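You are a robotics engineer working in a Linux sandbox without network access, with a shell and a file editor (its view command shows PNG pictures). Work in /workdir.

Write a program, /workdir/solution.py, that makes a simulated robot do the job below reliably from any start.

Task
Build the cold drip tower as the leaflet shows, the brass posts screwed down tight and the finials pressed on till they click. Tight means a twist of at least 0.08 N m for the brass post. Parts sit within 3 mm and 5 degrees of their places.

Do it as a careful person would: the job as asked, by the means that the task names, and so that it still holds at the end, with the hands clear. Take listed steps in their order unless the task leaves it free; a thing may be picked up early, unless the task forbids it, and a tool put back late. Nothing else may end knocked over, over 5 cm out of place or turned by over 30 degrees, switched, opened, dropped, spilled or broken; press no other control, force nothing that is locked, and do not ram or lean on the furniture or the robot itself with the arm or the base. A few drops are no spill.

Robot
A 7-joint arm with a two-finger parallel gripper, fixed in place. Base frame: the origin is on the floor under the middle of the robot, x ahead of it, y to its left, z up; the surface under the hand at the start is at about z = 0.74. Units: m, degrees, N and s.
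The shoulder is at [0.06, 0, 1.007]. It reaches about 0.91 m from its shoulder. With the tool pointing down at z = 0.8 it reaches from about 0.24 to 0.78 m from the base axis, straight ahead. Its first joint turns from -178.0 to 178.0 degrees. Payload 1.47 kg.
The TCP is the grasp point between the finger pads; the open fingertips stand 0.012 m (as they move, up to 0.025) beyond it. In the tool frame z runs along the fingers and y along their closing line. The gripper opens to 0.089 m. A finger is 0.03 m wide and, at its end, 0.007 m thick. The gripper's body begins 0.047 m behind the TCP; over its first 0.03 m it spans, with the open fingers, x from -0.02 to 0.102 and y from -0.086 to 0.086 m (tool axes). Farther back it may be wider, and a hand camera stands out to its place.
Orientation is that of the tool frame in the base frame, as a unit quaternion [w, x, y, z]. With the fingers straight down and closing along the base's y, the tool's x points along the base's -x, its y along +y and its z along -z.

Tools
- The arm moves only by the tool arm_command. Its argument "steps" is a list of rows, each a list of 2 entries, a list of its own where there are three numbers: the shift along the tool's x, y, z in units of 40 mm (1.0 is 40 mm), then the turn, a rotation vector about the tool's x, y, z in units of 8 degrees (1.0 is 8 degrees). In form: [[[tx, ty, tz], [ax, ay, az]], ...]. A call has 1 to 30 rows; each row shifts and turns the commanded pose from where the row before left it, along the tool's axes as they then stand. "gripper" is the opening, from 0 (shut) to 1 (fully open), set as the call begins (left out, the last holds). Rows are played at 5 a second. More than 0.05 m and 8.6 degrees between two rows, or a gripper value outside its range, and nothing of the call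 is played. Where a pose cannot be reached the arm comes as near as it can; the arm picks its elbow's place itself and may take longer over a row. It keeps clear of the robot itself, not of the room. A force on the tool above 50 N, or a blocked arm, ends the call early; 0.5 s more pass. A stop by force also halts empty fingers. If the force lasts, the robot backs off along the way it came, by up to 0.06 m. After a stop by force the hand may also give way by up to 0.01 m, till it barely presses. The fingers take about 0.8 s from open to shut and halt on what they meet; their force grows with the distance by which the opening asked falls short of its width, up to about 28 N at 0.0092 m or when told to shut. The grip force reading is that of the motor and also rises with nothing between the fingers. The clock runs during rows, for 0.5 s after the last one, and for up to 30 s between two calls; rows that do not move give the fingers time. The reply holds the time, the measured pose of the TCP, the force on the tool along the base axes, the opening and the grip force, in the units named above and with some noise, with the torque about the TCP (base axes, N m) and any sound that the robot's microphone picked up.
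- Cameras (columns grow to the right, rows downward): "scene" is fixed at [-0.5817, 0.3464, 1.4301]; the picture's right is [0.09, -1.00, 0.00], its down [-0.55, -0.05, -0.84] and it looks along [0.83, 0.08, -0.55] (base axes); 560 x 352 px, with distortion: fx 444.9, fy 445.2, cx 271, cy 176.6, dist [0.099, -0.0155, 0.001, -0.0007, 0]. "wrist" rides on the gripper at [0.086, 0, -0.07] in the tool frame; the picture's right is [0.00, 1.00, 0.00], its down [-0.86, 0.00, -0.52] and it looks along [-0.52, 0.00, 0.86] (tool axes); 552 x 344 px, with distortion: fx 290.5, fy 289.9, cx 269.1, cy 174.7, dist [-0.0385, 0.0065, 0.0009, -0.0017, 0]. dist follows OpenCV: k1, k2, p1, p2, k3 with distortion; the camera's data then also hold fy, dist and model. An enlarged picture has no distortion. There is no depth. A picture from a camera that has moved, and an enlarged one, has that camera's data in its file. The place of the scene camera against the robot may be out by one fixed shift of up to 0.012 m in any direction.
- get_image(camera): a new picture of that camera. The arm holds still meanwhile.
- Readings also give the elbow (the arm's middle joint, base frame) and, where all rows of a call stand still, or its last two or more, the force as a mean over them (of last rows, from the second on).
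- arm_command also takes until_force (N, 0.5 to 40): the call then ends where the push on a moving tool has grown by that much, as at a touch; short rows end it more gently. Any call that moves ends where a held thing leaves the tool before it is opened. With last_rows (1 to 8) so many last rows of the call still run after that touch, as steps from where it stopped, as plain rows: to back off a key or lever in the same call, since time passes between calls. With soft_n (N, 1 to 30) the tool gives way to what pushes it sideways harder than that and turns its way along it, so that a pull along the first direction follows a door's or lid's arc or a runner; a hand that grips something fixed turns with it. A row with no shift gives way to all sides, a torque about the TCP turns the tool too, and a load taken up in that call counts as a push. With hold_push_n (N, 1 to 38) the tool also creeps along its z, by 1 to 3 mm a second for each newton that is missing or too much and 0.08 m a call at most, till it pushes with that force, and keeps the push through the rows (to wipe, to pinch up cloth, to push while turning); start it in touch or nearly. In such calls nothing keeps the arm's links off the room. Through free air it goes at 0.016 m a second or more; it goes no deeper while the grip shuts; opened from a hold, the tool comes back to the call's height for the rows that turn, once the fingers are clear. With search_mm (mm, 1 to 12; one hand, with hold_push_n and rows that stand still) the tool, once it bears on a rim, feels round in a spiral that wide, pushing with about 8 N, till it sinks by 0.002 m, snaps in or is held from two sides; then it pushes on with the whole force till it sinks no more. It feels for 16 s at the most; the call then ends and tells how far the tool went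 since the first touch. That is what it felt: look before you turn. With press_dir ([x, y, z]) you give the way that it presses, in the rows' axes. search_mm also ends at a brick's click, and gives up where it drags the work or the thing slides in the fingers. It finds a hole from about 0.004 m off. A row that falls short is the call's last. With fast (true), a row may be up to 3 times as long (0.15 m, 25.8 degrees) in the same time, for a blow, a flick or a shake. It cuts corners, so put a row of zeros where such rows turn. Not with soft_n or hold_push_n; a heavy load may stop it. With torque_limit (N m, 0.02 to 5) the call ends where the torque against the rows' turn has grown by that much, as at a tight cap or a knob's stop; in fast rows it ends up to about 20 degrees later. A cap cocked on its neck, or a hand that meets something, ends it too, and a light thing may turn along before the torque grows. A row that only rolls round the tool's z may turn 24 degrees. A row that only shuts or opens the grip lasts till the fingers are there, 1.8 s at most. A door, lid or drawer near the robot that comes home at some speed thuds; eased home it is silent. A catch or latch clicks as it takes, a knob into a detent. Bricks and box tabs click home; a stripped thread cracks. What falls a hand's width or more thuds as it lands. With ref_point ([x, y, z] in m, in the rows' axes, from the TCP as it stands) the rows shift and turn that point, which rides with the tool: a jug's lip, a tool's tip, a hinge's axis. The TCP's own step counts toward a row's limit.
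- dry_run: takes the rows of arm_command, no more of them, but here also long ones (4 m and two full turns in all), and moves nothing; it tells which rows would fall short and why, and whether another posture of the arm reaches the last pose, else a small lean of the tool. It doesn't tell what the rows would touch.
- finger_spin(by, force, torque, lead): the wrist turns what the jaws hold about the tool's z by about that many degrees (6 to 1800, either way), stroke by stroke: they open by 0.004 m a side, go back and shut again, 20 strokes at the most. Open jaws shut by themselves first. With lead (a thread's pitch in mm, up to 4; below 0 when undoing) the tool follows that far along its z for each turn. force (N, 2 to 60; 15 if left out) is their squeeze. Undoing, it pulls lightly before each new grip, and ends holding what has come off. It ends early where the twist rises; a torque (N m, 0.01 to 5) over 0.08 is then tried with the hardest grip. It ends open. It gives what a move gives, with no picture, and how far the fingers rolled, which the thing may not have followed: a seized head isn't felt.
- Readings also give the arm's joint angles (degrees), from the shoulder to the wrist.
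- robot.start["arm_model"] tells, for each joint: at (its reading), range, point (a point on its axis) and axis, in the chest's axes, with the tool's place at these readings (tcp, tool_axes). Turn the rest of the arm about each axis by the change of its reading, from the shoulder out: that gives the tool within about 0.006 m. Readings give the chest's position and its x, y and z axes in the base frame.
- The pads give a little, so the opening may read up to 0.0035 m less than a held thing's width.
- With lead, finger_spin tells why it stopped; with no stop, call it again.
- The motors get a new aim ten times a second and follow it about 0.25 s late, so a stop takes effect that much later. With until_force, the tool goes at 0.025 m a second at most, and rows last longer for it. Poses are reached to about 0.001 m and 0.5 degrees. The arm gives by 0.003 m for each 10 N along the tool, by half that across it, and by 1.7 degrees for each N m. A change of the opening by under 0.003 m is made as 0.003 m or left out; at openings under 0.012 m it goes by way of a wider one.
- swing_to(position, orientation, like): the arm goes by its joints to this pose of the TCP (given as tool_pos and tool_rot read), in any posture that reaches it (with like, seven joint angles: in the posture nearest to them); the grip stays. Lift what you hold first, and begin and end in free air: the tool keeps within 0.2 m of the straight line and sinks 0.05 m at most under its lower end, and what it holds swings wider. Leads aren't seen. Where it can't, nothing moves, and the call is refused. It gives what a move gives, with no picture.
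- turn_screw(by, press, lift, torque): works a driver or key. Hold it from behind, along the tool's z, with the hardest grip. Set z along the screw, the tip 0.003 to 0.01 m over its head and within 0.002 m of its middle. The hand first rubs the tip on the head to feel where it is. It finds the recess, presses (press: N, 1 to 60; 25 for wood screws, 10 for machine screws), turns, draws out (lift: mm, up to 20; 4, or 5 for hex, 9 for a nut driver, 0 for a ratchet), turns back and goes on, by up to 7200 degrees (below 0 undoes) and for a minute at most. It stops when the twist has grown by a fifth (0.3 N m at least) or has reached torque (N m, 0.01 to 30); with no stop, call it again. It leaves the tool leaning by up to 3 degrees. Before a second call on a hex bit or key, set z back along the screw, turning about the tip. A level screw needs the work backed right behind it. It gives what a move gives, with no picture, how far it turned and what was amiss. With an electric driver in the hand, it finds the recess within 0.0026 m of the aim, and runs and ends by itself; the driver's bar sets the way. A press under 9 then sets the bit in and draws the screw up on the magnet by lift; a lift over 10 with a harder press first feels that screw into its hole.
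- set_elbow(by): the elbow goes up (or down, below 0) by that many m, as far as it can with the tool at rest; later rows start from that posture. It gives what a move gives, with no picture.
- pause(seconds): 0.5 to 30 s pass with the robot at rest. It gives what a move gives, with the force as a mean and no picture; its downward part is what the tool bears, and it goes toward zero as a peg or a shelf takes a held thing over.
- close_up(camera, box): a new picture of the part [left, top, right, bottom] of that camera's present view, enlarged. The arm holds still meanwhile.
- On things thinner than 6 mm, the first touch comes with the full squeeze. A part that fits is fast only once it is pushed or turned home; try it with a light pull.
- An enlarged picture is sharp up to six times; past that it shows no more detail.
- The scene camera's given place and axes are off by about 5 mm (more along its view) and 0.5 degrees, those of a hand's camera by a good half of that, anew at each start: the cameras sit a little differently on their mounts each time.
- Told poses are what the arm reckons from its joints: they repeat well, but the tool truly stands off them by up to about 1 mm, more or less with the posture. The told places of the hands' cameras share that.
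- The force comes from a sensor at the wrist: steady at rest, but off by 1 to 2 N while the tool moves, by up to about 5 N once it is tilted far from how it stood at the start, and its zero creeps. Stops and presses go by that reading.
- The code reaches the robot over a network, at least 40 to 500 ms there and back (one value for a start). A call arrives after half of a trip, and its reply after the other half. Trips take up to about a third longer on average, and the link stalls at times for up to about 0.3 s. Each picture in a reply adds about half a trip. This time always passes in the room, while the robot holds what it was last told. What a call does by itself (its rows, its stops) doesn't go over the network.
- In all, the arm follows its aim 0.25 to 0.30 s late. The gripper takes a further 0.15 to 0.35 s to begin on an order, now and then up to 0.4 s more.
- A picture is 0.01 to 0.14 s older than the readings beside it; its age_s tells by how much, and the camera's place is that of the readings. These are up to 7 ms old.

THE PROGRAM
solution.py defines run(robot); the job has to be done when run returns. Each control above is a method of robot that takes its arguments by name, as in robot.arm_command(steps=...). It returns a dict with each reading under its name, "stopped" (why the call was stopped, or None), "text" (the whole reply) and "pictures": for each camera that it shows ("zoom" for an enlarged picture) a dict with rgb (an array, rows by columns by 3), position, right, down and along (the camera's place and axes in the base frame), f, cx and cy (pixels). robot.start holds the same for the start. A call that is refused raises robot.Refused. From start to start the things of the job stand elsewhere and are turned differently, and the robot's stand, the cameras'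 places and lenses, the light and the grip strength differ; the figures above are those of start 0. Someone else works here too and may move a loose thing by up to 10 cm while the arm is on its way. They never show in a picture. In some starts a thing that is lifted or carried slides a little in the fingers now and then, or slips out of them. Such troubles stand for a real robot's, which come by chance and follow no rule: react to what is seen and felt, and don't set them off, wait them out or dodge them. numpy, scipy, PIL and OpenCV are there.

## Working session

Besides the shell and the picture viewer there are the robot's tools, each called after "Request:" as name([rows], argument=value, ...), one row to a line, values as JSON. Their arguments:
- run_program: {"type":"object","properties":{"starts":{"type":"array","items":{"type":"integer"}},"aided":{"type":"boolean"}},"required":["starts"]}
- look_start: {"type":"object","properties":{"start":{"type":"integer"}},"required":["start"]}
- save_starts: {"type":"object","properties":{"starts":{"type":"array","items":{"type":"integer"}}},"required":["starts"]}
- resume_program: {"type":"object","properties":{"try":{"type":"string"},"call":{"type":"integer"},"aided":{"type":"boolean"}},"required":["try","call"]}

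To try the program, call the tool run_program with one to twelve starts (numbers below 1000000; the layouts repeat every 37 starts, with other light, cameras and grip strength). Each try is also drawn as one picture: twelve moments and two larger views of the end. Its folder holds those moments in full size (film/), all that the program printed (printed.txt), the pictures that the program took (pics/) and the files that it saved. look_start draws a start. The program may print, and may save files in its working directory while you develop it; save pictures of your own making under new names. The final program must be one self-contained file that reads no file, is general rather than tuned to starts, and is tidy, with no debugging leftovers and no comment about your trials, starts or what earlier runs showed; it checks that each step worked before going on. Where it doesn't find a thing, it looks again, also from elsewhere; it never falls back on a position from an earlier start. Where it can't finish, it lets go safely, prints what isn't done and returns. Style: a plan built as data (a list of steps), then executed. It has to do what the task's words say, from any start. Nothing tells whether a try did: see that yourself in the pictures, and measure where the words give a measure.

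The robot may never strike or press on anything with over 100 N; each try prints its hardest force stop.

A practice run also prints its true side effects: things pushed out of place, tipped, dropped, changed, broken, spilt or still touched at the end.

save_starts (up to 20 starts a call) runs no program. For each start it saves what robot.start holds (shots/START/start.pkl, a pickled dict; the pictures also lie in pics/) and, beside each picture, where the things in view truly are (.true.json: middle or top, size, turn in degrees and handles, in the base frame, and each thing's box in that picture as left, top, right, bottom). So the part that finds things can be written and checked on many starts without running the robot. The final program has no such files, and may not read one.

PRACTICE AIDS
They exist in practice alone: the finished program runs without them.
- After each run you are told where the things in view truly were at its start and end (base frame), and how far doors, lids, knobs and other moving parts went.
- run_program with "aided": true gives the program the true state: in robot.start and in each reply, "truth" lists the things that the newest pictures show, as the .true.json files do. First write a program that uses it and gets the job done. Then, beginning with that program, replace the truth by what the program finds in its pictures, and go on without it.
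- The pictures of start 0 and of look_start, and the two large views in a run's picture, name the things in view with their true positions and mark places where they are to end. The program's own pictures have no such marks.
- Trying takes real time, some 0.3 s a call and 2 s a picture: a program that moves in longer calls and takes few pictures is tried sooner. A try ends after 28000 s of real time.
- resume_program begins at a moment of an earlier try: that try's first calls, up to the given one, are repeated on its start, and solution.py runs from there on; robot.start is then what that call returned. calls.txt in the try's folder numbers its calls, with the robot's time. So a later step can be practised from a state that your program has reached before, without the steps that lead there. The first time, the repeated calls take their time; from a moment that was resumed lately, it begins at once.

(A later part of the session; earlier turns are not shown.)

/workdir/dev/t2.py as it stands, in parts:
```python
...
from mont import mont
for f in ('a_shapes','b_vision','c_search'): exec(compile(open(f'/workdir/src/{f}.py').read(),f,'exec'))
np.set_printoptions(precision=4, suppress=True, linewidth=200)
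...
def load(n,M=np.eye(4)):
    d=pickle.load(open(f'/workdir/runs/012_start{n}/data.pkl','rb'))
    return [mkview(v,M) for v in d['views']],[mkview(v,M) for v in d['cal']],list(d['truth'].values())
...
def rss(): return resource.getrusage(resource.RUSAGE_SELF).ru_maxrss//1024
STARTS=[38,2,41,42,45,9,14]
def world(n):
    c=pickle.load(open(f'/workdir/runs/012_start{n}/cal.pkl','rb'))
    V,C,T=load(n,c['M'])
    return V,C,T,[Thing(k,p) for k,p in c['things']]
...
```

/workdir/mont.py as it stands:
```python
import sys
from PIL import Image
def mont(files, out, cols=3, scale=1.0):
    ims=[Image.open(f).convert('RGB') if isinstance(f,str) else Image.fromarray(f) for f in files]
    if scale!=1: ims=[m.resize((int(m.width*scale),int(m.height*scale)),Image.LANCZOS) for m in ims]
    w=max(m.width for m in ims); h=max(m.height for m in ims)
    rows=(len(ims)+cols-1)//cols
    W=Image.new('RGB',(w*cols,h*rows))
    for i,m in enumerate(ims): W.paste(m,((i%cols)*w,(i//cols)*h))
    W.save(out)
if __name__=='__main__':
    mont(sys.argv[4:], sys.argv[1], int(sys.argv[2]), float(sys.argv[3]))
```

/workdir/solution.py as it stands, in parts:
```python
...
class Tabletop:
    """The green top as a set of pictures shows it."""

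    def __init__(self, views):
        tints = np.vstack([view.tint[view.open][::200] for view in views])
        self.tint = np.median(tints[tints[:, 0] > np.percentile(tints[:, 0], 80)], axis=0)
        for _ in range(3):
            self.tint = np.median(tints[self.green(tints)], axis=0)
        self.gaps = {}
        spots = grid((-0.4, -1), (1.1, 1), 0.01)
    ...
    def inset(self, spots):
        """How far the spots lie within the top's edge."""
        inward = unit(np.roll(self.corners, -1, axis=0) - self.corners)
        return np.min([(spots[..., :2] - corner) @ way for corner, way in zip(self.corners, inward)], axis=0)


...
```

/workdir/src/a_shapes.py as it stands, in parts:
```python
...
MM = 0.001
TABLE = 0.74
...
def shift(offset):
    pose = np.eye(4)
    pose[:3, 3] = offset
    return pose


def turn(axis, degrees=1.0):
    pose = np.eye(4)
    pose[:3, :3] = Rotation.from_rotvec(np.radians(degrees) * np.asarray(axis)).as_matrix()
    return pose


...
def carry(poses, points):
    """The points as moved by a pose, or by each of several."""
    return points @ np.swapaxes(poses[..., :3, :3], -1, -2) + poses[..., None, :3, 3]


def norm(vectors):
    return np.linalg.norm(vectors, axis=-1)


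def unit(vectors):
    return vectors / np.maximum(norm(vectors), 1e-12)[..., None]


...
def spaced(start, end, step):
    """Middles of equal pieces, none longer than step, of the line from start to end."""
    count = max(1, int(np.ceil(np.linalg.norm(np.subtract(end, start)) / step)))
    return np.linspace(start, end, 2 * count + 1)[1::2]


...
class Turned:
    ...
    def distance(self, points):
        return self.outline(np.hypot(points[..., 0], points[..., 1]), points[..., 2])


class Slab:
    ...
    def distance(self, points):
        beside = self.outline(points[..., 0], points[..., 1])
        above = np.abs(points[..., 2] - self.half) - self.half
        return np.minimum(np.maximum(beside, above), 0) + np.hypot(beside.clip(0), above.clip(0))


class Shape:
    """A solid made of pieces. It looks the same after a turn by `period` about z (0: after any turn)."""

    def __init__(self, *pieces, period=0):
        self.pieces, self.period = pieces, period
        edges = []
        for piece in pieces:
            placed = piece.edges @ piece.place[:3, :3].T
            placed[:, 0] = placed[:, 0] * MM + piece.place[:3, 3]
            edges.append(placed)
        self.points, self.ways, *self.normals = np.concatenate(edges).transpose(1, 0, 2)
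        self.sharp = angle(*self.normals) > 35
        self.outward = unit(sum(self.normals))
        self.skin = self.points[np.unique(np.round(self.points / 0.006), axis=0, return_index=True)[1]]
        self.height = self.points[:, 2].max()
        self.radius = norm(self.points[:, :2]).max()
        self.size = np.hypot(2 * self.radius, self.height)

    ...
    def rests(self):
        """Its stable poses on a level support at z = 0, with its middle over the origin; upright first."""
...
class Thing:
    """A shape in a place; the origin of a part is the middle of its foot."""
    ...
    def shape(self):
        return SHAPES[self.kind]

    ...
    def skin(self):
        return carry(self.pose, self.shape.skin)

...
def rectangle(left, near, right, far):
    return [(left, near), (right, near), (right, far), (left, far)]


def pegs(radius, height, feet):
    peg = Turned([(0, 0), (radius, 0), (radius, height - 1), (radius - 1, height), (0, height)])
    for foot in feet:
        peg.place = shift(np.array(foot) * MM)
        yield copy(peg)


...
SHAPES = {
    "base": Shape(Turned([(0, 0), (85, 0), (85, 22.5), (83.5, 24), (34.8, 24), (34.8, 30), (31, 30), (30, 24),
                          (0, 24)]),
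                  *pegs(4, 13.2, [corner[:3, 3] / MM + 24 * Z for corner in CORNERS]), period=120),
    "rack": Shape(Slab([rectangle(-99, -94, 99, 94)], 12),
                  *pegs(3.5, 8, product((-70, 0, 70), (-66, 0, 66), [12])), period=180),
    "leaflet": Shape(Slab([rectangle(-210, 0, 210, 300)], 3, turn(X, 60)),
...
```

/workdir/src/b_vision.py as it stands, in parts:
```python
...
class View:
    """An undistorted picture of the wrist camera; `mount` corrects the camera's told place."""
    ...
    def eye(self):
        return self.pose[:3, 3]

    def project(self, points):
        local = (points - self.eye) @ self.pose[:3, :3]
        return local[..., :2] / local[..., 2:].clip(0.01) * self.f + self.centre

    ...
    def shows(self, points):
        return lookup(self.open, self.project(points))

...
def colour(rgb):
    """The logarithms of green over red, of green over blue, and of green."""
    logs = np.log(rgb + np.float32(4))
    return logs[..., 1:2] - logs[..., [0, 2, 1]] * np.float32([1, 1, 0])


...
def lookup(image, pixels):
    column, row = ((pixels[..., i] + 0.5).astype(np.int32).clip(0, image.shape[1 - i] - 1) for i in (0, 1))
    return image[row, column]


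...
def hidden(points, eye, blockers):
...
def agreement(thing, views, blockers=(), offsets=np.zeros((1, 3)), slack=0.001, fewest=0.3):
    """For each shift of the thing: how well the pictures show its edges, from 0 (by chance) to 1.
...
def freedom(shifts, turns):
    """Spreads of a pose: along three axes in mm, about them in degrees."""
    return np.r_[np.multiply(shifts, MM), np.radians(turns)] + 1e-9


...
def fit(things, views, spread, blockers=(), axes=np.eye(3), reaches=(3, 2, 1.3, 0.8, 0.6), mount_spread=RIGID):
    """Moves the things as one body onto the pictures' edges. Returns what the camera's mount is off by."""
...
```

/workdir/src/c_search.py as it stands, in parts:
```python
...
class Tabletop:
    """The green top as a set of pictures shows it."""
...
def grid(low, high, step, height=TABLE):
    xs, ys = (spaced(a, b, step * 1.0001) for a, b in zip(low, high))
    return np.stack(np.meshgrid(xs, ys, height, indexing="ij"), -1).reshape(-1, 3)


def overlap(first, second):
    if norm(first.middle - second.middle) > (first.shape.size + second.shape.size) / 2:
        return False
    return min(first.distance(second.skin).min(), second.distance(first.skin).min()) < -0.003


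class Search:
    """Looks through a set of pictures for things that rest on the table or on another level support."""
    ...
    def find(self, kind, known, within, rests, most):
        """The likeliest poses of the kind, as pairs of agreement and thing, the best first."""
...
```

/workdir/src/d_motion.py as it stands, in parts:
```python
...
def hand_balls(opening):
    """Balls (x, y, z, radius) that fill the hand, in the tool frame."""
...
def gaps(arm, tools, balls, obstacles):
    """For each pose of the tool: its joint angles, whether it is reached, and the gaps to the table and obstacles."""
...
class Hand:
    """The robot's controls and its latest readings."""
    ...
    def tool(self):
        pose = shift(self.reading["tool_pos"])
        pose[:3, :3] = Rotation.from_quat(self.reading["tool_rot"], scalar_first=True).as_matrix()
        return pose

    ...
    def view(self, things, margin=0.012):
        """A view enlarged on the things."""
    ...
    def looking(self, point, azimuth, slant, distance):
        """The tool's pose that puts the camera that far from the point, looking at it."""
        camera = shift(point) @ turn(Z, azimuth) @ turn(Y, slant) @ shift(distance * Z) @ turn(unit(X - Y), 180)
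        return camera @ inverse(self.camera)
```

View /tmp/m.png

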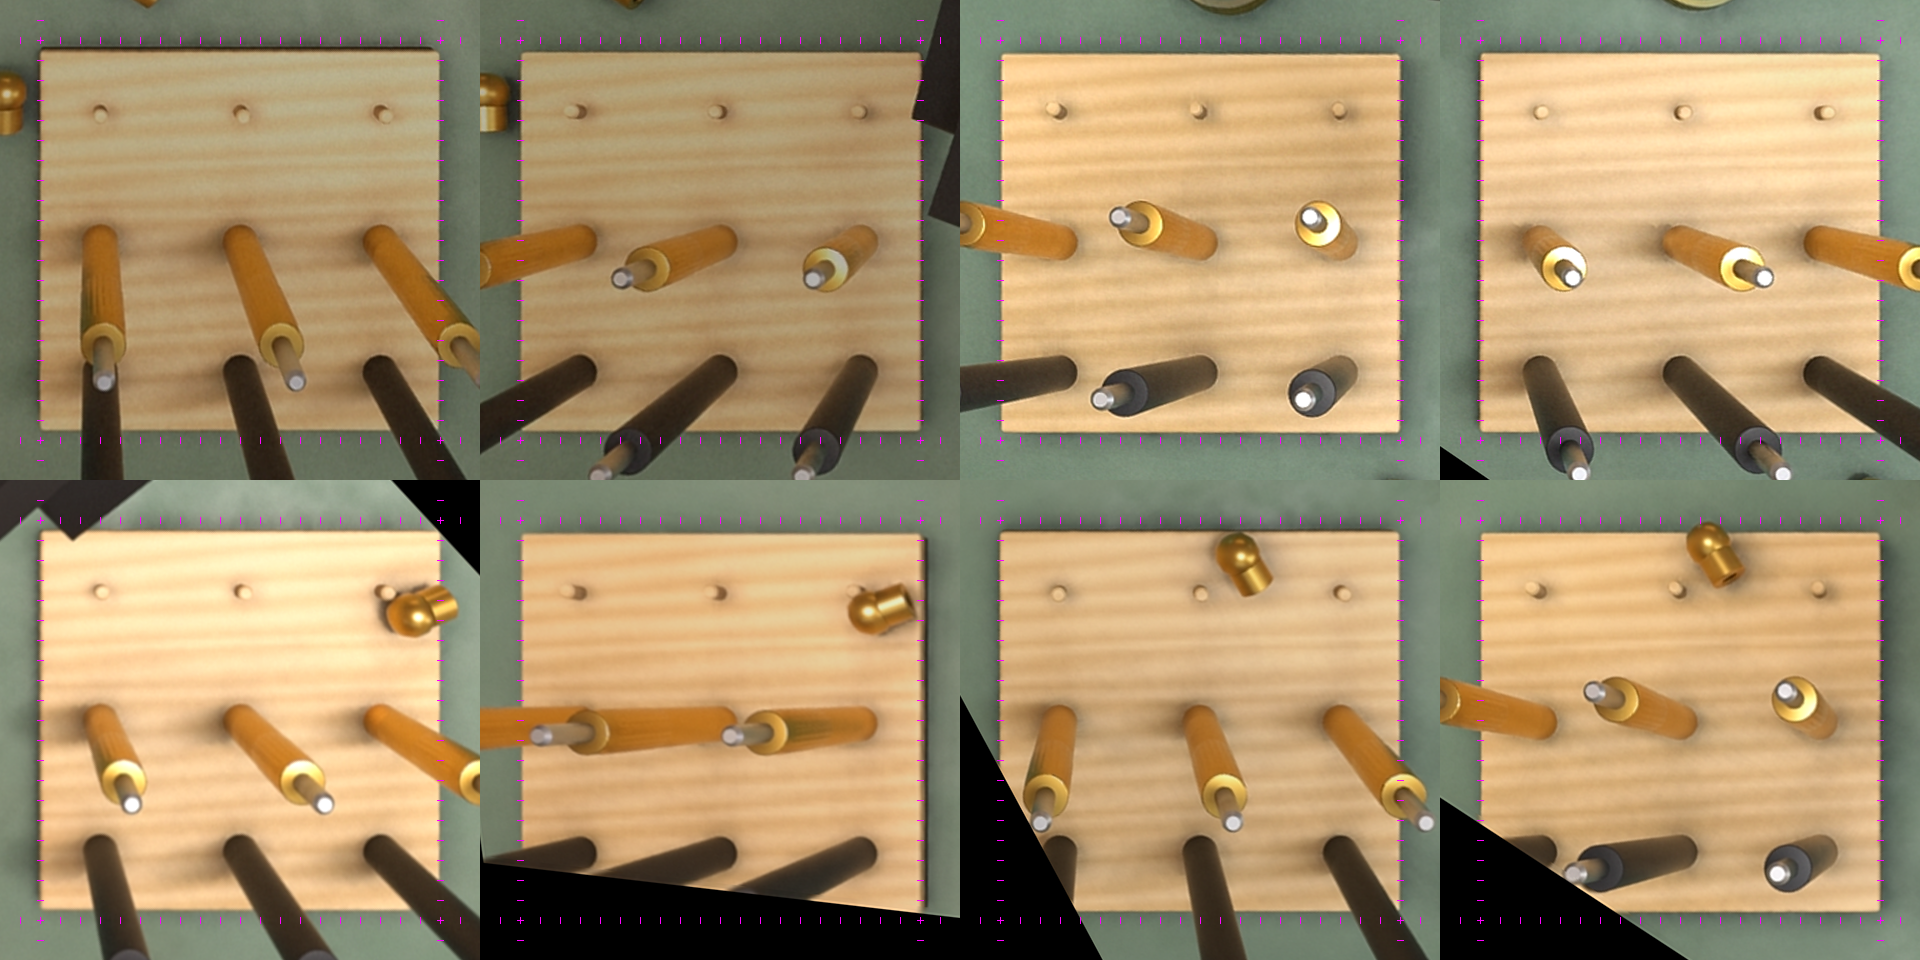

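```bash
cd /workdir && python3 - <<'E'
p='src/a_shapes.py'; s=open(p).read()
s=s.replace('''    """A solid made of pieces. It looks the same after a turn by `period` about z (0: after any turn)."""

    def __init__(self, *pieces, period=0):
        self.pieces, self.period = pieces, period
''','''    """A solid made of pieces, and of faint ones that aren't looked for in pictures.

    It looks the same after a turn by `period` about z (0: after any turn).
    """

    def __init__(self, *pieces, faint=(), period=0):
        self.pieces, self.period = (*pieces, *faint), period
''')
s=s.replace("rectangle(-99, -94, 99, 94)","rectangle(-100, -95, 100, 95)").replace("*pegs(3.5, 8, product((-70, 0, 70), (-66, 0, 66), [12]))","faint=pegs(3.7, 8, product((-70, 0, 70), (-65, 0, 65), [12]))")
open(p,'w').write(s)
E
sed -i "s/for f in ('a_shapes','b_vision','c_search')/for f in ('a_shapes','b_vision','c_search','d_motion')/" dev/t2.py
cat >> dev/t2.py <<'E'
class FakeRobot:
    class Refused(Exception): pass
    def __init__(s,n): s.start=pickle.load(open(f'/workdir/shots/{n}/start.pkl','rb'))
def fakeview(h,tool,opening=0):
    c=tool@h.camera; L=h.lens
    return View(dict(rgb=np.zeros_like(L['rgb']),f=L['f'],cx=L['cx'],cy=L['cy'],position=c[:3,3],right=c[:3,0],down=c[:3,1],along=c[:3,2]),tool,opening,np.eye(4))
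E
cat > /tmp/e.py <<'E'
exec(open('/workdir/dev/t2.py').read())
h=Hand(FakeRobot(0)); arm=h.arm
def ring(r,azs,slant,dist,roll=0): return [h.looking(arm.foot+turn(Z,a)[:3,0]*r,a+roll,slant,dist) for a in azs]
designs=dict(
 old=ring(.65,np.linspace(-58,98,7),-12,.43)+ring(.37,np.linspace(92,-52,6),15,.44),
 a=ring(.65,np.linspace(-58,98,7),-10,.43)+ring(.40,np.linspace(100,-70,7),0,.45,90),
 b=ring(.65,np.linspace(-58,98,7),-10,.43)+ring(.40,np.linspace(110,-60,7),0,.45,-90),
 c=ring(.65,np.linspace(-58,98,7),-10,.43)+ring(.36,np.linspace(105,-65,7),10,.45,70),
 d=ring(.65,np.linspace(-58,98,7),-10,.43)+ring(.36,np.linspace(105,-65,7),10,.45,130),
 e=ring(.65,np.linspace(-58,98,7),-10,.43)+ring(.36,np.linspace(105,-65,7),0,.45,110),
)
g=grid((-.5,-.95),(1,.95),.01); ims=[]
d=g-arm.foot; r=norm(d); az=np.degrees(np.arctan2(d[:,1],d[:,0])); reg=(r>.16)&(r<.86)&(az>-72)&(az<108)
for k,P in designs.items():
    j,ok,gp=gaps(arm,np.array(P),hand_balls(0),[])
    print(k,ok.all(),j[7:].round()[[0,3,5]],gp.min(0))
    cnt=sum(np.all([v.shows(g+o) for o in ([.025,0,0],[-.025,0,0],[0,.025,0],[0,-.025,0],[0,0,.06])],0) for v in (fakeview(h,p) for p in P))
    print([round((cnt[reg]>=n).mean(),3) for n in (1,2,3)])
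    pal=np.uint8([[0,0,0],[255,0,0],[255,200,0],[0,200,0]]+[[0,120,255]]*20)
    m=pal[cnt]; m[~reg]//=3; ims.append(cv2.resize(m.reshape(150,190,3)[::-1,::-1],None,fx=2,fy=2,interpolation=0))
mont(ims,'/tmp/m.png',3)
E
python3 /tmp/e.py
```

```text
old True [[ 92. -24.   0. 128.  -0.  60.  -0.]
 [  6. -24.   0. 128.  -0.  60.  -0.]
 [-52. -24.   0. 128.  -0.  60.  -0.]] [0.2807 0.1594]
[np.float64(0.946), np.float64(0.866), np.float64(0.409)]
a True [[  77.   -9.    0.  110.   29.   91. -115.]
 [  -8.   -9.    0.  110.   29.   91. -115.]
 [ -64.   -9.    0.  110.   29.   91. -115.]] [0.284  0.1731]
[np.float64(1.0), np.float64(0.829), np.float64(0.519)]
b True [[133.  -9.   0. 110. -28.  91. 115.]
 [ 48.  -9.   0. 110. -28.  91. 115.]
 [ -9.  -9.   0. 110. -28.  91. 115.]] [0.284  0.1731]
[np.float64(1.0), np.float64(0.826), np.float64(0.489)]
c True [[ 96. -26.   0. 126.  21.  77. -84.]
 [ 11. -26.   0. 126.  21.  77. -84.]
 [-46. -26.   0. 126.  21.  77. -84.]] [0.284  0.1731]
[np.float64(0.997), np.float64(0.884), np.float64(0.427)]
d True [[  97.  -14.    0.  111.   14.   98. -138.]
 [  12.  -14.    0.  111.   14.   98. -138.]
 [ -44.  -14.    0.  111.   14.   98. -138.]] [0.284  0.1731]
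[np.float64(0.998), np.float64(0.886), np.float64(0.522)]
e True [[  84.   -6.    0.  106.   23.  101. -131.]
 [  -1.   -6.    0.  106.   23.  101. -131.]
 [ -58.   -6.    0.  106.   23.  101. -131.]] [0.284  0.1731]
[np.float64(0.996), np.float64(0.827), np.float64(0.46)]
```

View /tmp/m.png

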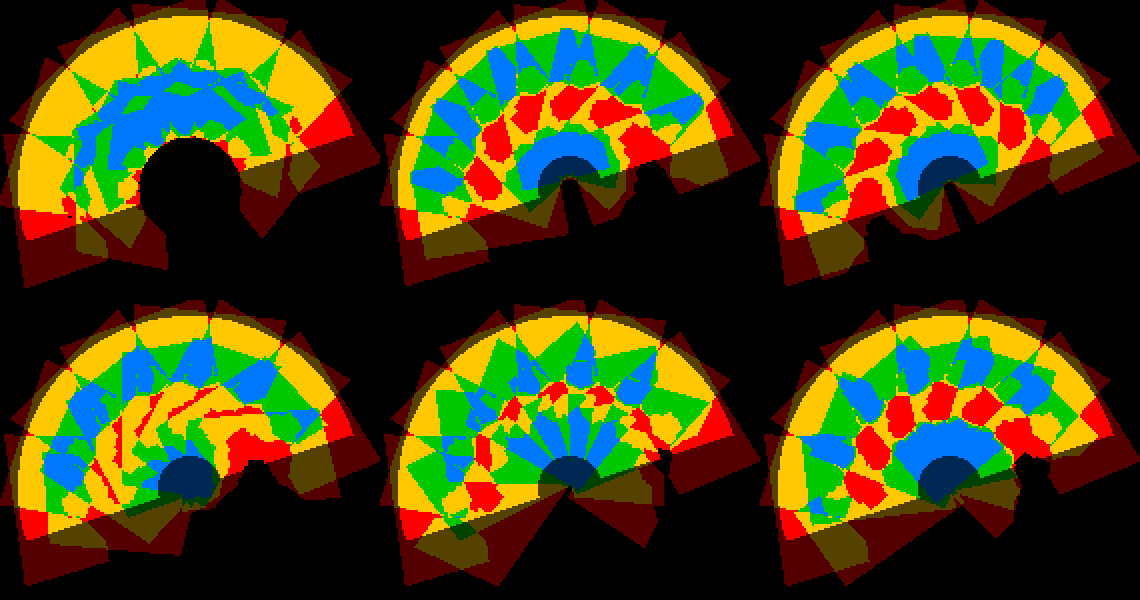

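```bash
cd /workdir && python3 - <<'E'
s=open('/tmp/e.py').read()
a=s.index('designs=dict('); b=s.index('g=grid')
s=s[:a]+'''O=ring(.64,np.linspace(-60,100,7),-10,.43)
designs=dict(
 a=O+ring(.28,np.linspace(95,-55,6),22,.46),
 b=O+ring(.25,np.linspace(95,-55,6),25,.48),
 c=O+ring(.27,np.linspace(95,-55,6),28,.48),
 d=O+ring(.23,np.linspace(95,-55,6),28,.50),
 e=O+ring(.37,np.linspace(95,-55,6),15,.44)+ring(.33,np.linspace(-40,90,3),0,.45,90),
 f=O+ring(.25,np.linspace(95,-55,7),22,.5),
)
'''+s[b:].replace('[[0,3,5]]','[[0]]')
open('/tmp/e.py','w').write(s)
E
python3 /tmp/e.py
```

```text
a True [[ 95. -27.   0. 126.  -0.  72.  -0.]] [0.284  0.1683]
[np.float64(0.991), np.float64(0.899), np.float64(0.345)]
b True [[ 95. -25.   0. 122.  -0.  77.  -0.]] [0.284  0.1683]
[np.float64(0.996), np.float64(0.902), np.float64(0.35)]
c True [[ 95. -15.   0. 114.  -0.  79.  -0.]] [0.284  0.1683]
[np.float64(0.997), np.float64(0.909), np.float64(0.376)]
d True [[ 95. -21.   0. 115.  -0.  82.  -0.]] [0.284  0.1683]
[np.float64(0.997), np.float64(0.912), np.float64(0.381)]
e True [[ 95. -24.   0. 128.  -0.  60.  -0.]] [0.284  0.1683]
[np.float64(1.0), np.float64(0.939), np.float64(0.547)]
f True [[ 95. -29.   0. 121.  -0.  79.  -0.]] [0.284  0.1683]
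[np.float64(1.0), np.float64(0.92), np.float64(0.405)]
```

View /tmp/m.png

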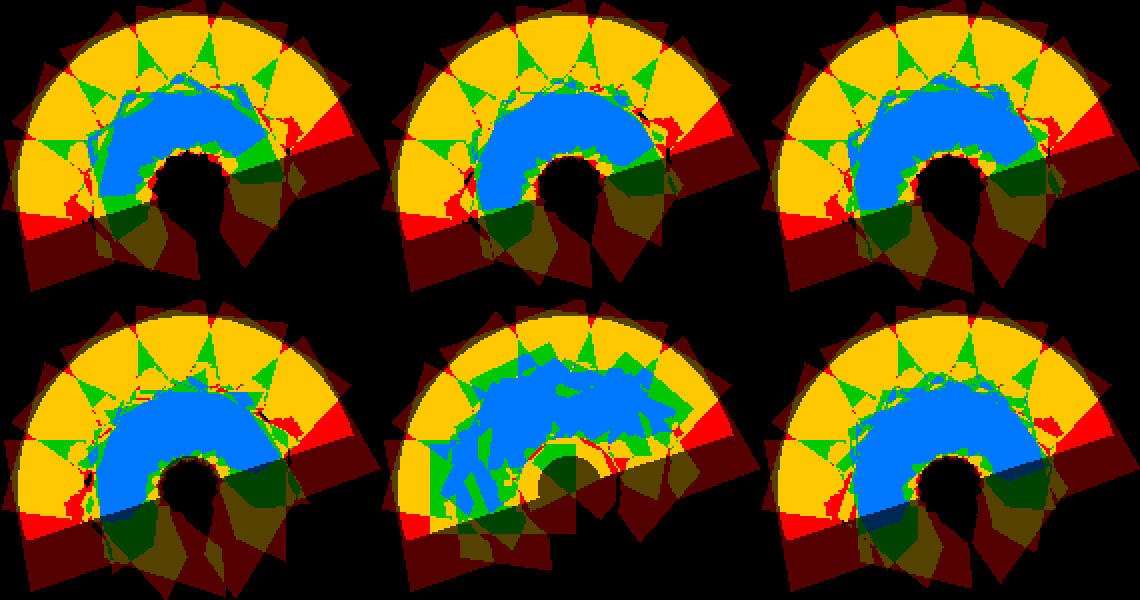

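```bash
cd /workdir && cat > /tmp/f.py <<'E'
exec(open('/workdir/dev/t2.py').read())
def hue(thing,view,known):
    sh=thing.shape
    P=sh.points-0.002*sh.outward; P=P[sh.distance(P)<-0.0002]; P=P[::len(P)//150+1]
    P=carry(thing.pose,P); ok=view.shows(P)&~hidden(P,view.eye,[k for k in known if k is not thing])
    return colour(lookup(view.soft,view.project(P[ok])/2)),ok.mean()
from collections import defaultdict
S=defaultdict(list);A=defaultdict(list)
for n in STARTS:
    V,C,T,K=world(n); top=Tabletop(V); se=Search(V,top)
    v,rack=se.find('rack',K[:2],(K[2].middle,0.03),[np.eye(4)],3)[0]; K[2]=rack
    f=[x for x in se.find('cup',K,(np.array([.06,0,.74]),.9),[np.eye(4)],6) if not any(overlap(x[1],k) for k in K)]
    print(n,'rack',v,'cup',[round(x[0],2) for x in f])
    if f and f[0][0]>.6: K.append(f[0][1])
    c=pickle.load(open(f'/workdir/runs/012_start{n}/cal.pkl','rb')); c['things']=[(k.kind,k.pose) for k in K]; pickle.dump(c,open(f'/workdir/runs/012_start{n}/cal.pkl','wb'))
    for k in K:
        if agreement(k,V,K,fewest=1)[0]<.5: continue
        al=[]
        for v in V:
            h,fr=hue(k,v,K); al.append(h)
            if fr>.5: S[k.kind].append(np.median(h,0)-top.colour)
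        A[k.kind].append(np.median(np.vstack(al),0)-top.colour)
np.set_printoptions(precision=2)
for k in S:
    s=np.array(S[k]);a=np.array(A[k]); print(f'{k:15}',len(s),np.median(s,0),s.min(0),s.max(0),'|',a.min(0),a.max(0))
E
python3 /tmp/f.py
```

```text
38 rack 0.8025998798741195 cup [np.float64(0.47), np.float64(0.27), np.float64(0.24)]
2 rack 0.8392708428336123 cup [np.float64(0.91), np.float64(0.43), np.float64(0.33)]
41 rack 0.777936283960293 cup [np.float64(0.9), np.float64(0.34), np.float64(0.28)]
42 rack 0.8072748760383553 cup [np.float64(0.92), np.float64(0.29), np.float64(0.21)]
45 rack 0.8805200431853858 cup [np.float64(0.89), np.float64(0.29), np.float64(0.26)]
9 rack 0.8793030934655266 cup [np.float64(0.87), np.float64(0.38)]
14 rack 0.828434324272429 cup [np.float64(0.91), np.float64(0.29)]
base            34 [-0.32 -0.01 -0.23] [-0.41 -0.08 -0.45] [-0.24  0.09 -0.01] | [-0.35 -0.03 -0.26] [-0.28  0.   -0.22]
leaflet         11 [-0.19 -0.04  0.35] [-0.2  -0.08  0.32] [-0.13 -0.04  0.46] | [-0.2  -0.06  0.29] [-0.13 -0.04  0.37]
rack            32 [-0.3   0.15  0.21] [-0.32  0.12 -0.26] [-0.23  0.2   0.35] | [-0.31  0.14  0.16] [-0.23  0.17  0.23]
black post      81 [-0.3   0.14 -0.93] [-0.35 -0.12 -1.29] [-0.16  0.21 -0.35] | [-0.34  0.04 -1.05] [-0.21  0.2  -0.75]
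walnut yoke     34 [-0.38  0.04 -0.38] [-0.41 -0.02 -0.83] [-0.31  0.11 -0.19] | [-0.39  0.02 -0.45] [-0.36  0.06 -0.37]
maple yoke      19 [-0.28  0.15  0.3 ] [-0.33  0.11  0.01] [-0.18  0.2   0.42] | [-0.33  0.13  0.22] [-0.21  0.19  0.36]
flask           24 [-0.36  0.36 -0.57] [-0.51  0.21 -0.76] [-0.3   0.53 -0.45] | [-0.41  0.27 -0.68] [-0.35  0.41 -0.49]
sieve           27 [-0.12 -0.12 -0.07] [-0.17 -0.18 -0.41] [0.01 0.01 0.53] | [-0.15 -0.14 -0.23] [-0.1  -0.11  0.24]
spreader        30 [-0.11 -0.15  0.53] [-0.16 -0.17  0.33] [-0.09 -0.09  0.71] | [-0.14 -0.16  0.36] [-0.1  -0.13  0.59]
water cylinder  30 [-0.13  0.16 -0.31] [-0.23 -0.03 -0.62] [-0.08  0.3   0.32] | [-0.13  0.05 -0.43] [-0.11  0.22 -0.25]
lid             34 [-0.45  0.12 -0.62] [-0.52  0.01 -0.94] [-0.28  0.21 -0.19] | [-0.48  0.1  -0.72] [-0.41  0.18 -0.53]
brass post      61 [-0.52  0.75 -0.19] [-0.59 -0.05 -0.34] [-0.17  1.13  0.52] | [-0.55  0.63 -0.25] [-0.48  0.82 -0.16]
finial          73 [-0.39  0.72 -0.32] [-0.49  0.57 -0.69] [-0.28  0.88 -0.15] | [-0.45  0.65 -0.47] [-0.35  0.78 -0.25]
brew cylinder   21 [-0.04 -0.02 -0.17] [-0.08 -0.05 -0.33] [ 0.01  0.   -0.02] | [-0.06 -0.03 -0.21] [-0.03 -0.01 -0.11]
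valve           28 [-0.37  0.67 -0.15] [-0.5  -0.07 -0.64] [-0.1   0.83  0.62] | [-0.41  0.53 -0.39] [-0.26  0.76 -0.04]
cup             28 [-0.33  0.23 -0.14] [-0.39  0.13 -0.38] [-0.24  0.32  0.24] | [-0.34  0.2  -0.17] [-0.29  0.24 -0.01]
```

```bash
cd /workdir && python3 - <<'E'
p='src/a_shapes.py'; s=open(p).read()
s=s.replace('''        self.height = self.points[:, 2].max()
''','''        self.core = 0.35 * self.skin.mean(0) + 0.65 * self.skin[np.int32(spaced(0, len(self.skin), len(self.skin) / 17))]
        self.height = self.points[:, 2].max()
''')
open(p,'w').write(s)
E
cat > /tmp/f.py <<'E'
exec(open('/workdir/dev/t2.py').read())
from collections import defaultdict
A=defaultdict(list)
for n in STARTS:
    V,C,T,K=world(n); top=Tabletop(V)
    for k in K:
        if agreement(k,V,K,fewest=1)[0]<.5: continue
        P=carry(k.pose,k.shape.core)
        A[k.kind].append(np.vstack([colour(lookup(v.soft,v.project(P[v.shows(P)])/2)) for v in V])-top.colour)
np.set_printoptions(precision=2)
ref={k:np.median(np.vstack(a),0) for k,a in A.items()}
for k,a in A.items():
    al=np.vstack(a); tol=np.array([.13,.25,.5]) if ref[k][1]<.5 else np.array([.25,.45,.7])
    sh=[(norm((x-ref[k])/tol)<1).mean() for x in a]
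    print(f'{k:15}',ref[k],np.percentile(abs(al-ref[k]),70,axis=0),np.round([min(sh),np.median(sh)],2),'table',round(float(norm(ref[k]/tol)),1),[o for o in A if o!=k and max((norm((x-ref[k])/tol)<1).mean() for x in A[o])>.3])
E
python3 /tmp/f.py
```

```text
base            [-0.39  0.02 -0.37] [0.07 0.08 0.19] [0.77 0.8 ] table 3.1 ['walnut yoke', 'lid']
leaflet         [-0.19 -0.05  0.41] [0.03 0.02 0.09] [0.84 0.91] table 1.7 ['rack', 'maple yoke', 'sieve', 'spreader']
rack            [-0.31  0.17  0.23] [0.03 0.05 0.17] [0.77 0.81] table 2.5 ['maple yoke', 'cup']
black post      [-0.28  0.11 -1.05] [0.08 0.1  0.24] [0.54 0.73] table 3.1 []
walnut yoke     [-0.38  0.02 -0.33] [0.04 0.04 0.13] [0.85 0.88] table 3.0 ['base', 'lid']
maple yoke      [-0.29  0.15  0.33] [0.06 0.03 0.07] [0.78 0.98] table 2.4 ['rack', 'cup']
flask           [-0.47  0.41 -0.57] [0.12 0.13 0.14] [0.56 0.65] table 4.1 []
sieve           [-0.15 -0.13 -0.23] [0.04 0.04 0.44] [0.37 0.61] table 1.3 ['brew cylinder']
spreader        [-0.12 -0.15  0.48] [0.02 0.02 0.14] [0.95 0.99] table 1.5 ['leaflet', 'sieve']
water cylinder  [-0.12  0.08 -0.36] [0.17 0.24 0.27] [0.34 0.39] table 1.2 ['sieve', 'brew cylinder']
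lid             [-0.45  0.15 -0.58] [0.09 0.24 0.35] [0.43 0.5 ] table 3.7 ['base', 'walnut yoke', 'flask']
brass post      [-0.55  0.89 -0.22] [0.06 0.24 0.12] [0.77 0.87] table 3.0 ['finial', 'valve']
finial          [-0.39  0.71 -0.19] [0.11 0.22 0.4 ] [0.69 0.78] table 2.2 ['flask', 'brass post', 'valve']
brew cylinder   [-0.03 -0.06 -0.12] [0.05 0.05 0.14] [0.85 0.9 ] table 0.4 ['sieve']
valve           [-0.4   0.68 -0.11] [0.13 0.24 0.46] [0.51 0.74] table 2.2 ['flask', 'brass post', 'finial', 'cup']
cup             [-0.34  0.24 -0.14] [0.05 0.08 0.31] [0.74 0.77] table 2.8 ['base', 'rack', 'walnut yoke', 'maple yoke', 'flask']
```

```bash
cd /workdir && cat > src/c_search.py <<'E'


# ---------------------------------------------------------------- finding things

# How many there are of each kind, in the order of the search; its colour against the table's; how much that varies.
Kind = namedtuple("Kind", "count colour spread")
KINDS = {
    "base": Kind(1, (-0.39, 0.02, -0.37), 1.2),
    "leaflet": Kind(1, (-0.19, -0.05, 0.41), 1.0),
    "rack": Kind(1, (-0.31, 0.17, 0.23), 1.0),
    "walnut yoke": Kind(1, (-0.38, 0.02, -0.33), 1.0),
    "maple yoke": Kind(1, (-0.29, 0.15, 0.33), 1.0),
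    "spreader": Kind(1, (-0.12, -0.15, 0.48), 0.8),
    "flask": Kind(1, (-0.47, 0.41, -0.57), 1.3),
    "cup": Kind(1, (-0.34, 0.24, -0.14), 1.2),
    "lid": Kind(1, (-0.45, 0.15, -0.58), 1.5),
    "water cylinder": Kind(1, (-0.12, 0.08, -0.36), 1.6),
    "sieve": Kind(1, (-0.15, -0.13, -0.15), 1.3),
    "brew cylinder": Kind(1, (-0.03, -0.06, -0.12), 1.0),
    "black post": Kind(3, (-0.28, 0.11, -1.05), 1.2),
    "brass post": Kind(3, (-0.55, 0.89, -0.22), 1.7),
    "valve": Kind(1, (-0.40, 0.68, -0.11), 1.8),
    "finial": Kind(3, (-0.39, 0.71, -0.19), 1.6),
}
SUPPORTS = {"rack": 0.012, "base": 0.024}
LEVEL = freedom((3, 3, 0), (0, 0, 6))
LYING = freedom((3, 3, 1), (3, 3, 8))
SEEN = 0.5


def grid(low, high, step, height=TABLE):
    xs, ys = (spaced(a, b, step * 1.0001) for a, b in zip(low, high))
    return np.stack(np.meshgrid(xs, ys, height, indexing="ij"), -1).reshape(-1, 3)


def overlap(first, second):
    if norm(first.middle - second.middle) > (first.shape.size + second.shape.size) / 2:
        return False
    return min(first.distance(second.skin).min(), second.distance(first.skin).min()) < -0.004 or (
        norm(first.middle - second.middle) < 0.012)


def play(thing):
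    """The spread of the poses that a thing may have where it rests."""
    return LEVEL if abs(thing.pose[2, 2]) > 0.999 else LYING


class Tabletop:
    """The green top as a set of pictures shows it."""

    def __init__(self, views):
        samples = colour(np.vstack([view.rgb[view.open][::200] for view in views]))
        self.colour = np.median(samples[samples[:, 0] > np.percentile(samples[:, 0], 80)], axis=0)
        for _ in range(3):
            self.colour = np.median(samples[self.green(samples)], axis=0)
        spots = grid((-0.4, -1), (1.1, 1), 0.01)
        mask = np.uint8(self.bare(spots, views)).reshape(150, 200)
        _, labels, stats, _ = cv2.connectedComponentsWithStats(cv2.morphologyEx(mask, cv2.MORPH_OPEN, np.ones((3, 3))))
        top = labels.ravel() == 1 + stats[1:, cv2.CC_STAT_AREA].argmax()
        self.corners = cv2.boxPoints(cv2.minAreaRect(np.float32(spots[top, :2])))

    def green(self, colours):
        return norm((colours - self.colour) / [0.09, 0.22, 2]) < 1

    def bare(self, spots, views):
        """Whether most of the views that show each spot see the top there."""
        return 0 < sum(view.shows(spots) * (2 * self.green(colour(lookup(view.soft, view.project(spots) / 2))) - 1)
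                       for view in views)

    def inset(self, spots):
        """How far the spots lie within the top's edge."""
        inward = unit(np.roll(self.corners, -1, axis=0) - self.corners)
        return np.min([(spots[..., :2] - corner) @ way for corner, way in zip(self.corners, inward)], axis=0)


class Search:
    """Looks through pictures for one kind of thing, resting on the table, the rack or the base."""

    def __init__(self, kind, views, top, known):
        self.kind, self.shape, self.views, self.top, self.known = kind, SHAPES[kind], views, top, known
        self.slack = np.clip(min(self.shape.size / 25, self.shape.radius / 4), 0.002, 0.01)
        self.fewest = min(1.2, 0.6 * len(views))
        _, usual, spread = KINDS[kind]
        self.masks = {view: view.open[::2, ::2] * np.where(
            norm((colour(view.soft) - top.colour - usual) / [0.13, 0.25, 0.5]) < spread, np.int8(3), np.int8(-1))
            for view in views}

    def find(self, centre, radius, rests, count):
        """Up to `count` things within the radius of the centre, the best matches first."""
        leads = [lead for spots in self.patches(centre, radius) for rest in rests for lead in self.leads(spots, rest)]
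        leads.sort(key=lambda lead: -lead[0])
        matches, found = [], []
        while leads and len(matches) < 3 + 2 * count:
            near = 0.6 * self.shape.radius + 0.005
            same = [thing for _, thing in leads if norm(thing.middle - leads[0][1].middle) < near]
            leads = [lead for lead in leads if lead[1] not in same]
            if not any(overlap(same[0], other) for other in self.known if other.kind not in SUPPORTS):
                matches.append(max(map(self.settled, same[:4]), key=lambda match: match[0]))
        self.matches = sorted(matches, key=lambda match: -match[0])
        for value, thing in self.matches:
            if value > SEEN and len(found) < count and not any(overlap(thing, other) for other in self.known + found):
                found.append(thing)
        return found

    def patches(self, centre, radius):
        """The places to try, in sets so small that a thing looks alike all over each."""
        side = 40 * self.slack
        for middle in grid(centre[:2] - radius, centre[:2] + radius, side):
            spots = middle + grid([-side / 2] * 2, [side / 2] * 2, 1.5 * self.slack, 0)
            spots = spots[(norm(spots[:, :2] - centre[:2]) < radius) & (self.top.inset(spots) > -0.005)]
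            for thing in self.known:
                if thing.kind in SUPPORTS:
                    spots[thing.distance(spots + 0.006 * Z) < 0, 2] = thing.pose[2, 3] + SUPPORTS[thing.kind]
                elif len(spots) and norm(thing.middle - middle) < thing.shape.size + side:
                    spots = spots[thing.distance(spots + 0.006 * Z) > 0.004]
            if len(spots):
                yield spots

    def alike(self, spots, probes, views):
        """Those of the spots at which a quarter of the probes in sight have the kind's colour."""
        return spots[sum(lookup(self.masks[view], view.project(spots[:, None] + probes) / 2).sum(1)
                         for view in views) > np.zeros(len(spots))]

    def leads(self, spots, rest):
        """Pairs of rough agreement and thing."""
        views = [view for view in self.views if view.shows(np.vstack([spots, spots + self.shape.height * Z])).any()]
        if not self.shape.period:
            spots = self.alike(spots, carry(rest, self.shape.height / 2 * Z + 0.003 * np.eye(3)), views)
        period = self.shape.period or (360 if abs(rest[2, 2]) < 0.99 else 0)
        for yaw in spaced(0, period, np.degrees(4 * self.slack / self.shape.size)) if len(spots) else ():
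            pose = turn(Z, yaw) @ rest
            here = self.alike(spots, carry(pose, self.shape.core), views)
            if not len(here):
                continue
            middle = here.mean(0)
            values = agreement(Thing(self.kind, shift(middle) @ pose), views, (), here - middle, self.slack, self.fewest)
            for _ in range(3):
                best = values.argmax()
                if values[best] > 0.2:
                    yield values[best], Thing(self.kind, shift(here[best]) @ pose)
                values[norm(here - here[best]) < 2 * self.shape.radius] = 0

    def settled(self, thing):
        views = [view for view in self.views if view.shows(thing.skin[::10]).any()]
        fit([thing], views, play(thing), self.known, reaches=(1.5 * self.slack / MM, self.slack / MM, 1.5, 1.2))
        return agreement(thing, views, self.known, fewest=self.fewest)[0], thing
E
cat > /tmp/g.py <<'E'
exec(open('/workdir/dev/t2.py').read())
for n in map(int,sys.argv[1:]):
    V,C,T,K=world(n); top=Tabletop(V); known=[]; print('START',n)
    for kind,(count,_,_) in KINDS.items():
        t=time.time(); R=SHAPES[kind].rests
        R={'finial':R[3:],'valve':[R[0],R[2%len(R)]]}.get(kind,R[:1])
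        se=Search(kind,V,top,known); f=se.find(np.array([.06,0,.74]),.92,R,count); known=known+f
        err=[round(min([norm(x.middle-k.middle) for k in K if k.kind==kind]+[.999])*1000) for x in f]
        print(f' {kind:15}',f'{len(f)}/{count}',[round(float(v),2) for v,x in se.matches if x in f],[round(float(v),2) for v,x in se.matches if x not in f][:3],err,round(time.time()-t,1))
    print(rss())
    pickle.dump([(k.kind,k.pose) for k in known],open(f'/workdir/runs/012_start{n}/found.pkl','wb'))
E
python3 /tmp/g.py 38 2 > /tmp/o1 & python3 /tmp/g.py 45 14 > /tmp/o2; wait; paste /tmp/o1 /tmp/o2 | column -t -s$'\t'
```

```text
bash: column: command not found
```

```bash
cd /workdir && cat /tmp/o1 /tmp/o2
```

```text
START 38
 base            1/1 [0.74] [] [2] 4.3
 leaflet         1/1 [0.75] [0.57, 0.44, 0.44] [1] 19.1
 rack            1/1 [0.86] [0.2, 0.18, 0.17] [2] 9.5
 walnut yoke     1/1 [0.83] [] [0] 2.5
 maple yoke      1/1 [0.84] [0.16, 0.16] [1] 3.6
 spreader        1/1 [0.98] [0.61, 0.28, 0.19] [0] 1.2
 flask           1/1 [0.78] [0.24, 0.14] [0] 0.8
 cup             0/1 [] [0.28, 0.27, 0.26] [] 1.6
 lid             0/1 [] [0.49, 0.39, 0.25] [] 1.6
 water cylinder  1/1 [0.74] [0.36, 0.16, 0.16] [0] 2.0
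 sieve           1/1 [0.88] [0.25, 0.17, 0.14] [1] 1.8
 brew cylinder   0/1 [] [0.26, 0.22, 0.2] [] 2.8
 black post      3/3 [0.83, 0.82, 0.74] [0.3, 0.23, 0.19] [0, 1, 1] 2.1
 brass post      3/3 [0.76, 0.75, 0.74] [0.18, 0.17, 0.15] [1, 70, 1] 1.8
 valve           0/1 [] [0.32, 0.28, 0.26] [] 6.2
 finial          3/3 [0.73, 0.71, 0.7] [0.4, 0.33, 0.32] [2, 1, 252] 4.6
288
START 2
 base            1/1 [0.86] [] [1] 3.9
 leaflet         1/1 [0.79] [0.48, 0.37, 0.28] [2] 17.1
 rack            1/1 [0.9] [0.2, 0.11, 0.08] [2] 9.7
 walnut yoke     1/1 [0.83] [] [2] 2.6
 maple yoke      1/1 [0.81] [0.12] [1] 2.5
 spreader        1/1 [0.98] [0.64, 0.31, 0.25] [0] 1.2
 flask           1/1 [0.77] [0.22, 0.22] [1] 0.6
 cup             1/1 [0.91] [0.33, 0.28, 0.24] [0] 1.5
 lid             0/1 [] [0.41, 0.39, 0.26] [] 1.2
 water cylinder  1/1 [0.81] [0.55, 0.39, 0.14] [1] 1.6
 sieve           1/1 [0.88] [0.35, 0.25, 0.18] [2] 1.4
 brew cylinder   1/1 [0.73] [0.2, 0.19, 0.17] [3] 3.1
 black post      3/3 [0.86, 0.81, 0.79] [0.24, 0.22, 0.19] [0, 1, 0] 2.2
 brass post      3/3 [0.8, 0.8, 0.79] [0.26, 0.22, 0.18] [70, 0, 0] 2.3
 valve           1/1 [0.77] [0.47, 0.4, 0.27] [0] 4.2
 finial          3/3 [0.78, 0.75, 0.71] [0.54, 0.52, 0.35] [1, 1, 182] 4.5
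321
START 45
 base            1/1 [0.75] [] [2] 4.8
 leaflet         1/1 [0.74] [0.51, 0.46, 0.38] [8] 20.7
 rack            1/1 [0.89] [0.2, 0.15, 0.14] [1] 9.0
 walnut yoke     1/1 [0.85] [] [0] 2.8
 maple yoke      1/1 [0.85] [] [1] 3.2
 spreader        1/1 [0.98] [0.48, 0.35, 0.28] [0] 1.4
 flask           0/1 [] [0.19, 0.18, 0.07] [] 1.1
 cup             1/1 [0.89] [0.24, 0.24, 0.2] [0] 1.8
 lid             1/1 [0.62] [0.46, 0.45, 0.24] [309] 2.0
 water cylinder  1/1 [0.51] [0.4, 0.29, 0.19] [999] 2.3
 sieve           1/1 [0.88] [0.15, 0.15, 0.12] [0] 1.6
 brew cylinder   0/1 [] [0.35, 0.25, 0.23] [] 2.5
 black post      3/3 [0.85, 0.81, 0.79] [0.25, 0.18, 0.15] [0, 0, 0] 2.1
 brass post      3/3 [0.82, 0.8, 0.78] [0.18, 0.12, 0.11] [70, 0, 0] 1.6
 valve           1/1 [0.78] [0.29, 0.28, 0.26] [0] 6.3
 finial          3/3 [0.84, 0.73, 0.72] [0.36, 0.35, 0.32] [1, 215, 0] 5.2
293
START 14
 base            1/1 [0.89] [] [1] 3.9
 leaflet         1/1 [0.79] [0.5, 0.33, 0.31] [2] 15.6
 rack            1/1 [0.89] [0.29, 0.16, 0.14] [2] 7.3
 walnut yoke     1/1 [0.85] [] [0] 2.5
 maple yoke      1/1 [0.68] [0.09] [2] 3.0
 spreader        1/1 [0.96] [0.66, 0.33, 0.23] [0] 1.1
 flask           1/1 [0.78] [0.31, 0.17] [1] 0.6
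 cup             1/1 [0.92] [0.33, 0.32, 0.18] [0] 1.5
 lid             0/1 [] [0.47, 0.4, 0.26] [] 1.5
 water cylinder  1/1 [0.81] [0.56, 0.4, 0.32] [0] 1.6
 sieve           1/1 [0.9] [0.39, 0.25, 0.18] [1] 1.5
 brew cylinder   1/1 [0.77] [0.26, 0.23, 0.18] [2] 2.3
 black post      3/3 [0.85, 0.82, 0.75] [0.38, 0.31, 0.3] [0, 0, 0] 2.0
 brass post      3/3 [0.79, 0.78, 0.77] [0.23, 0.21, 0.17] [70, 0, 0] 1.8
 valve           1/1 [0.78] [0.3, 0.3, 0.21] [0] 4.7
 finial          3/3 [0.75, 0.65, 0.64] [0.49, 0.45, 0.38] [1, 1, 242] 5.3
322
```

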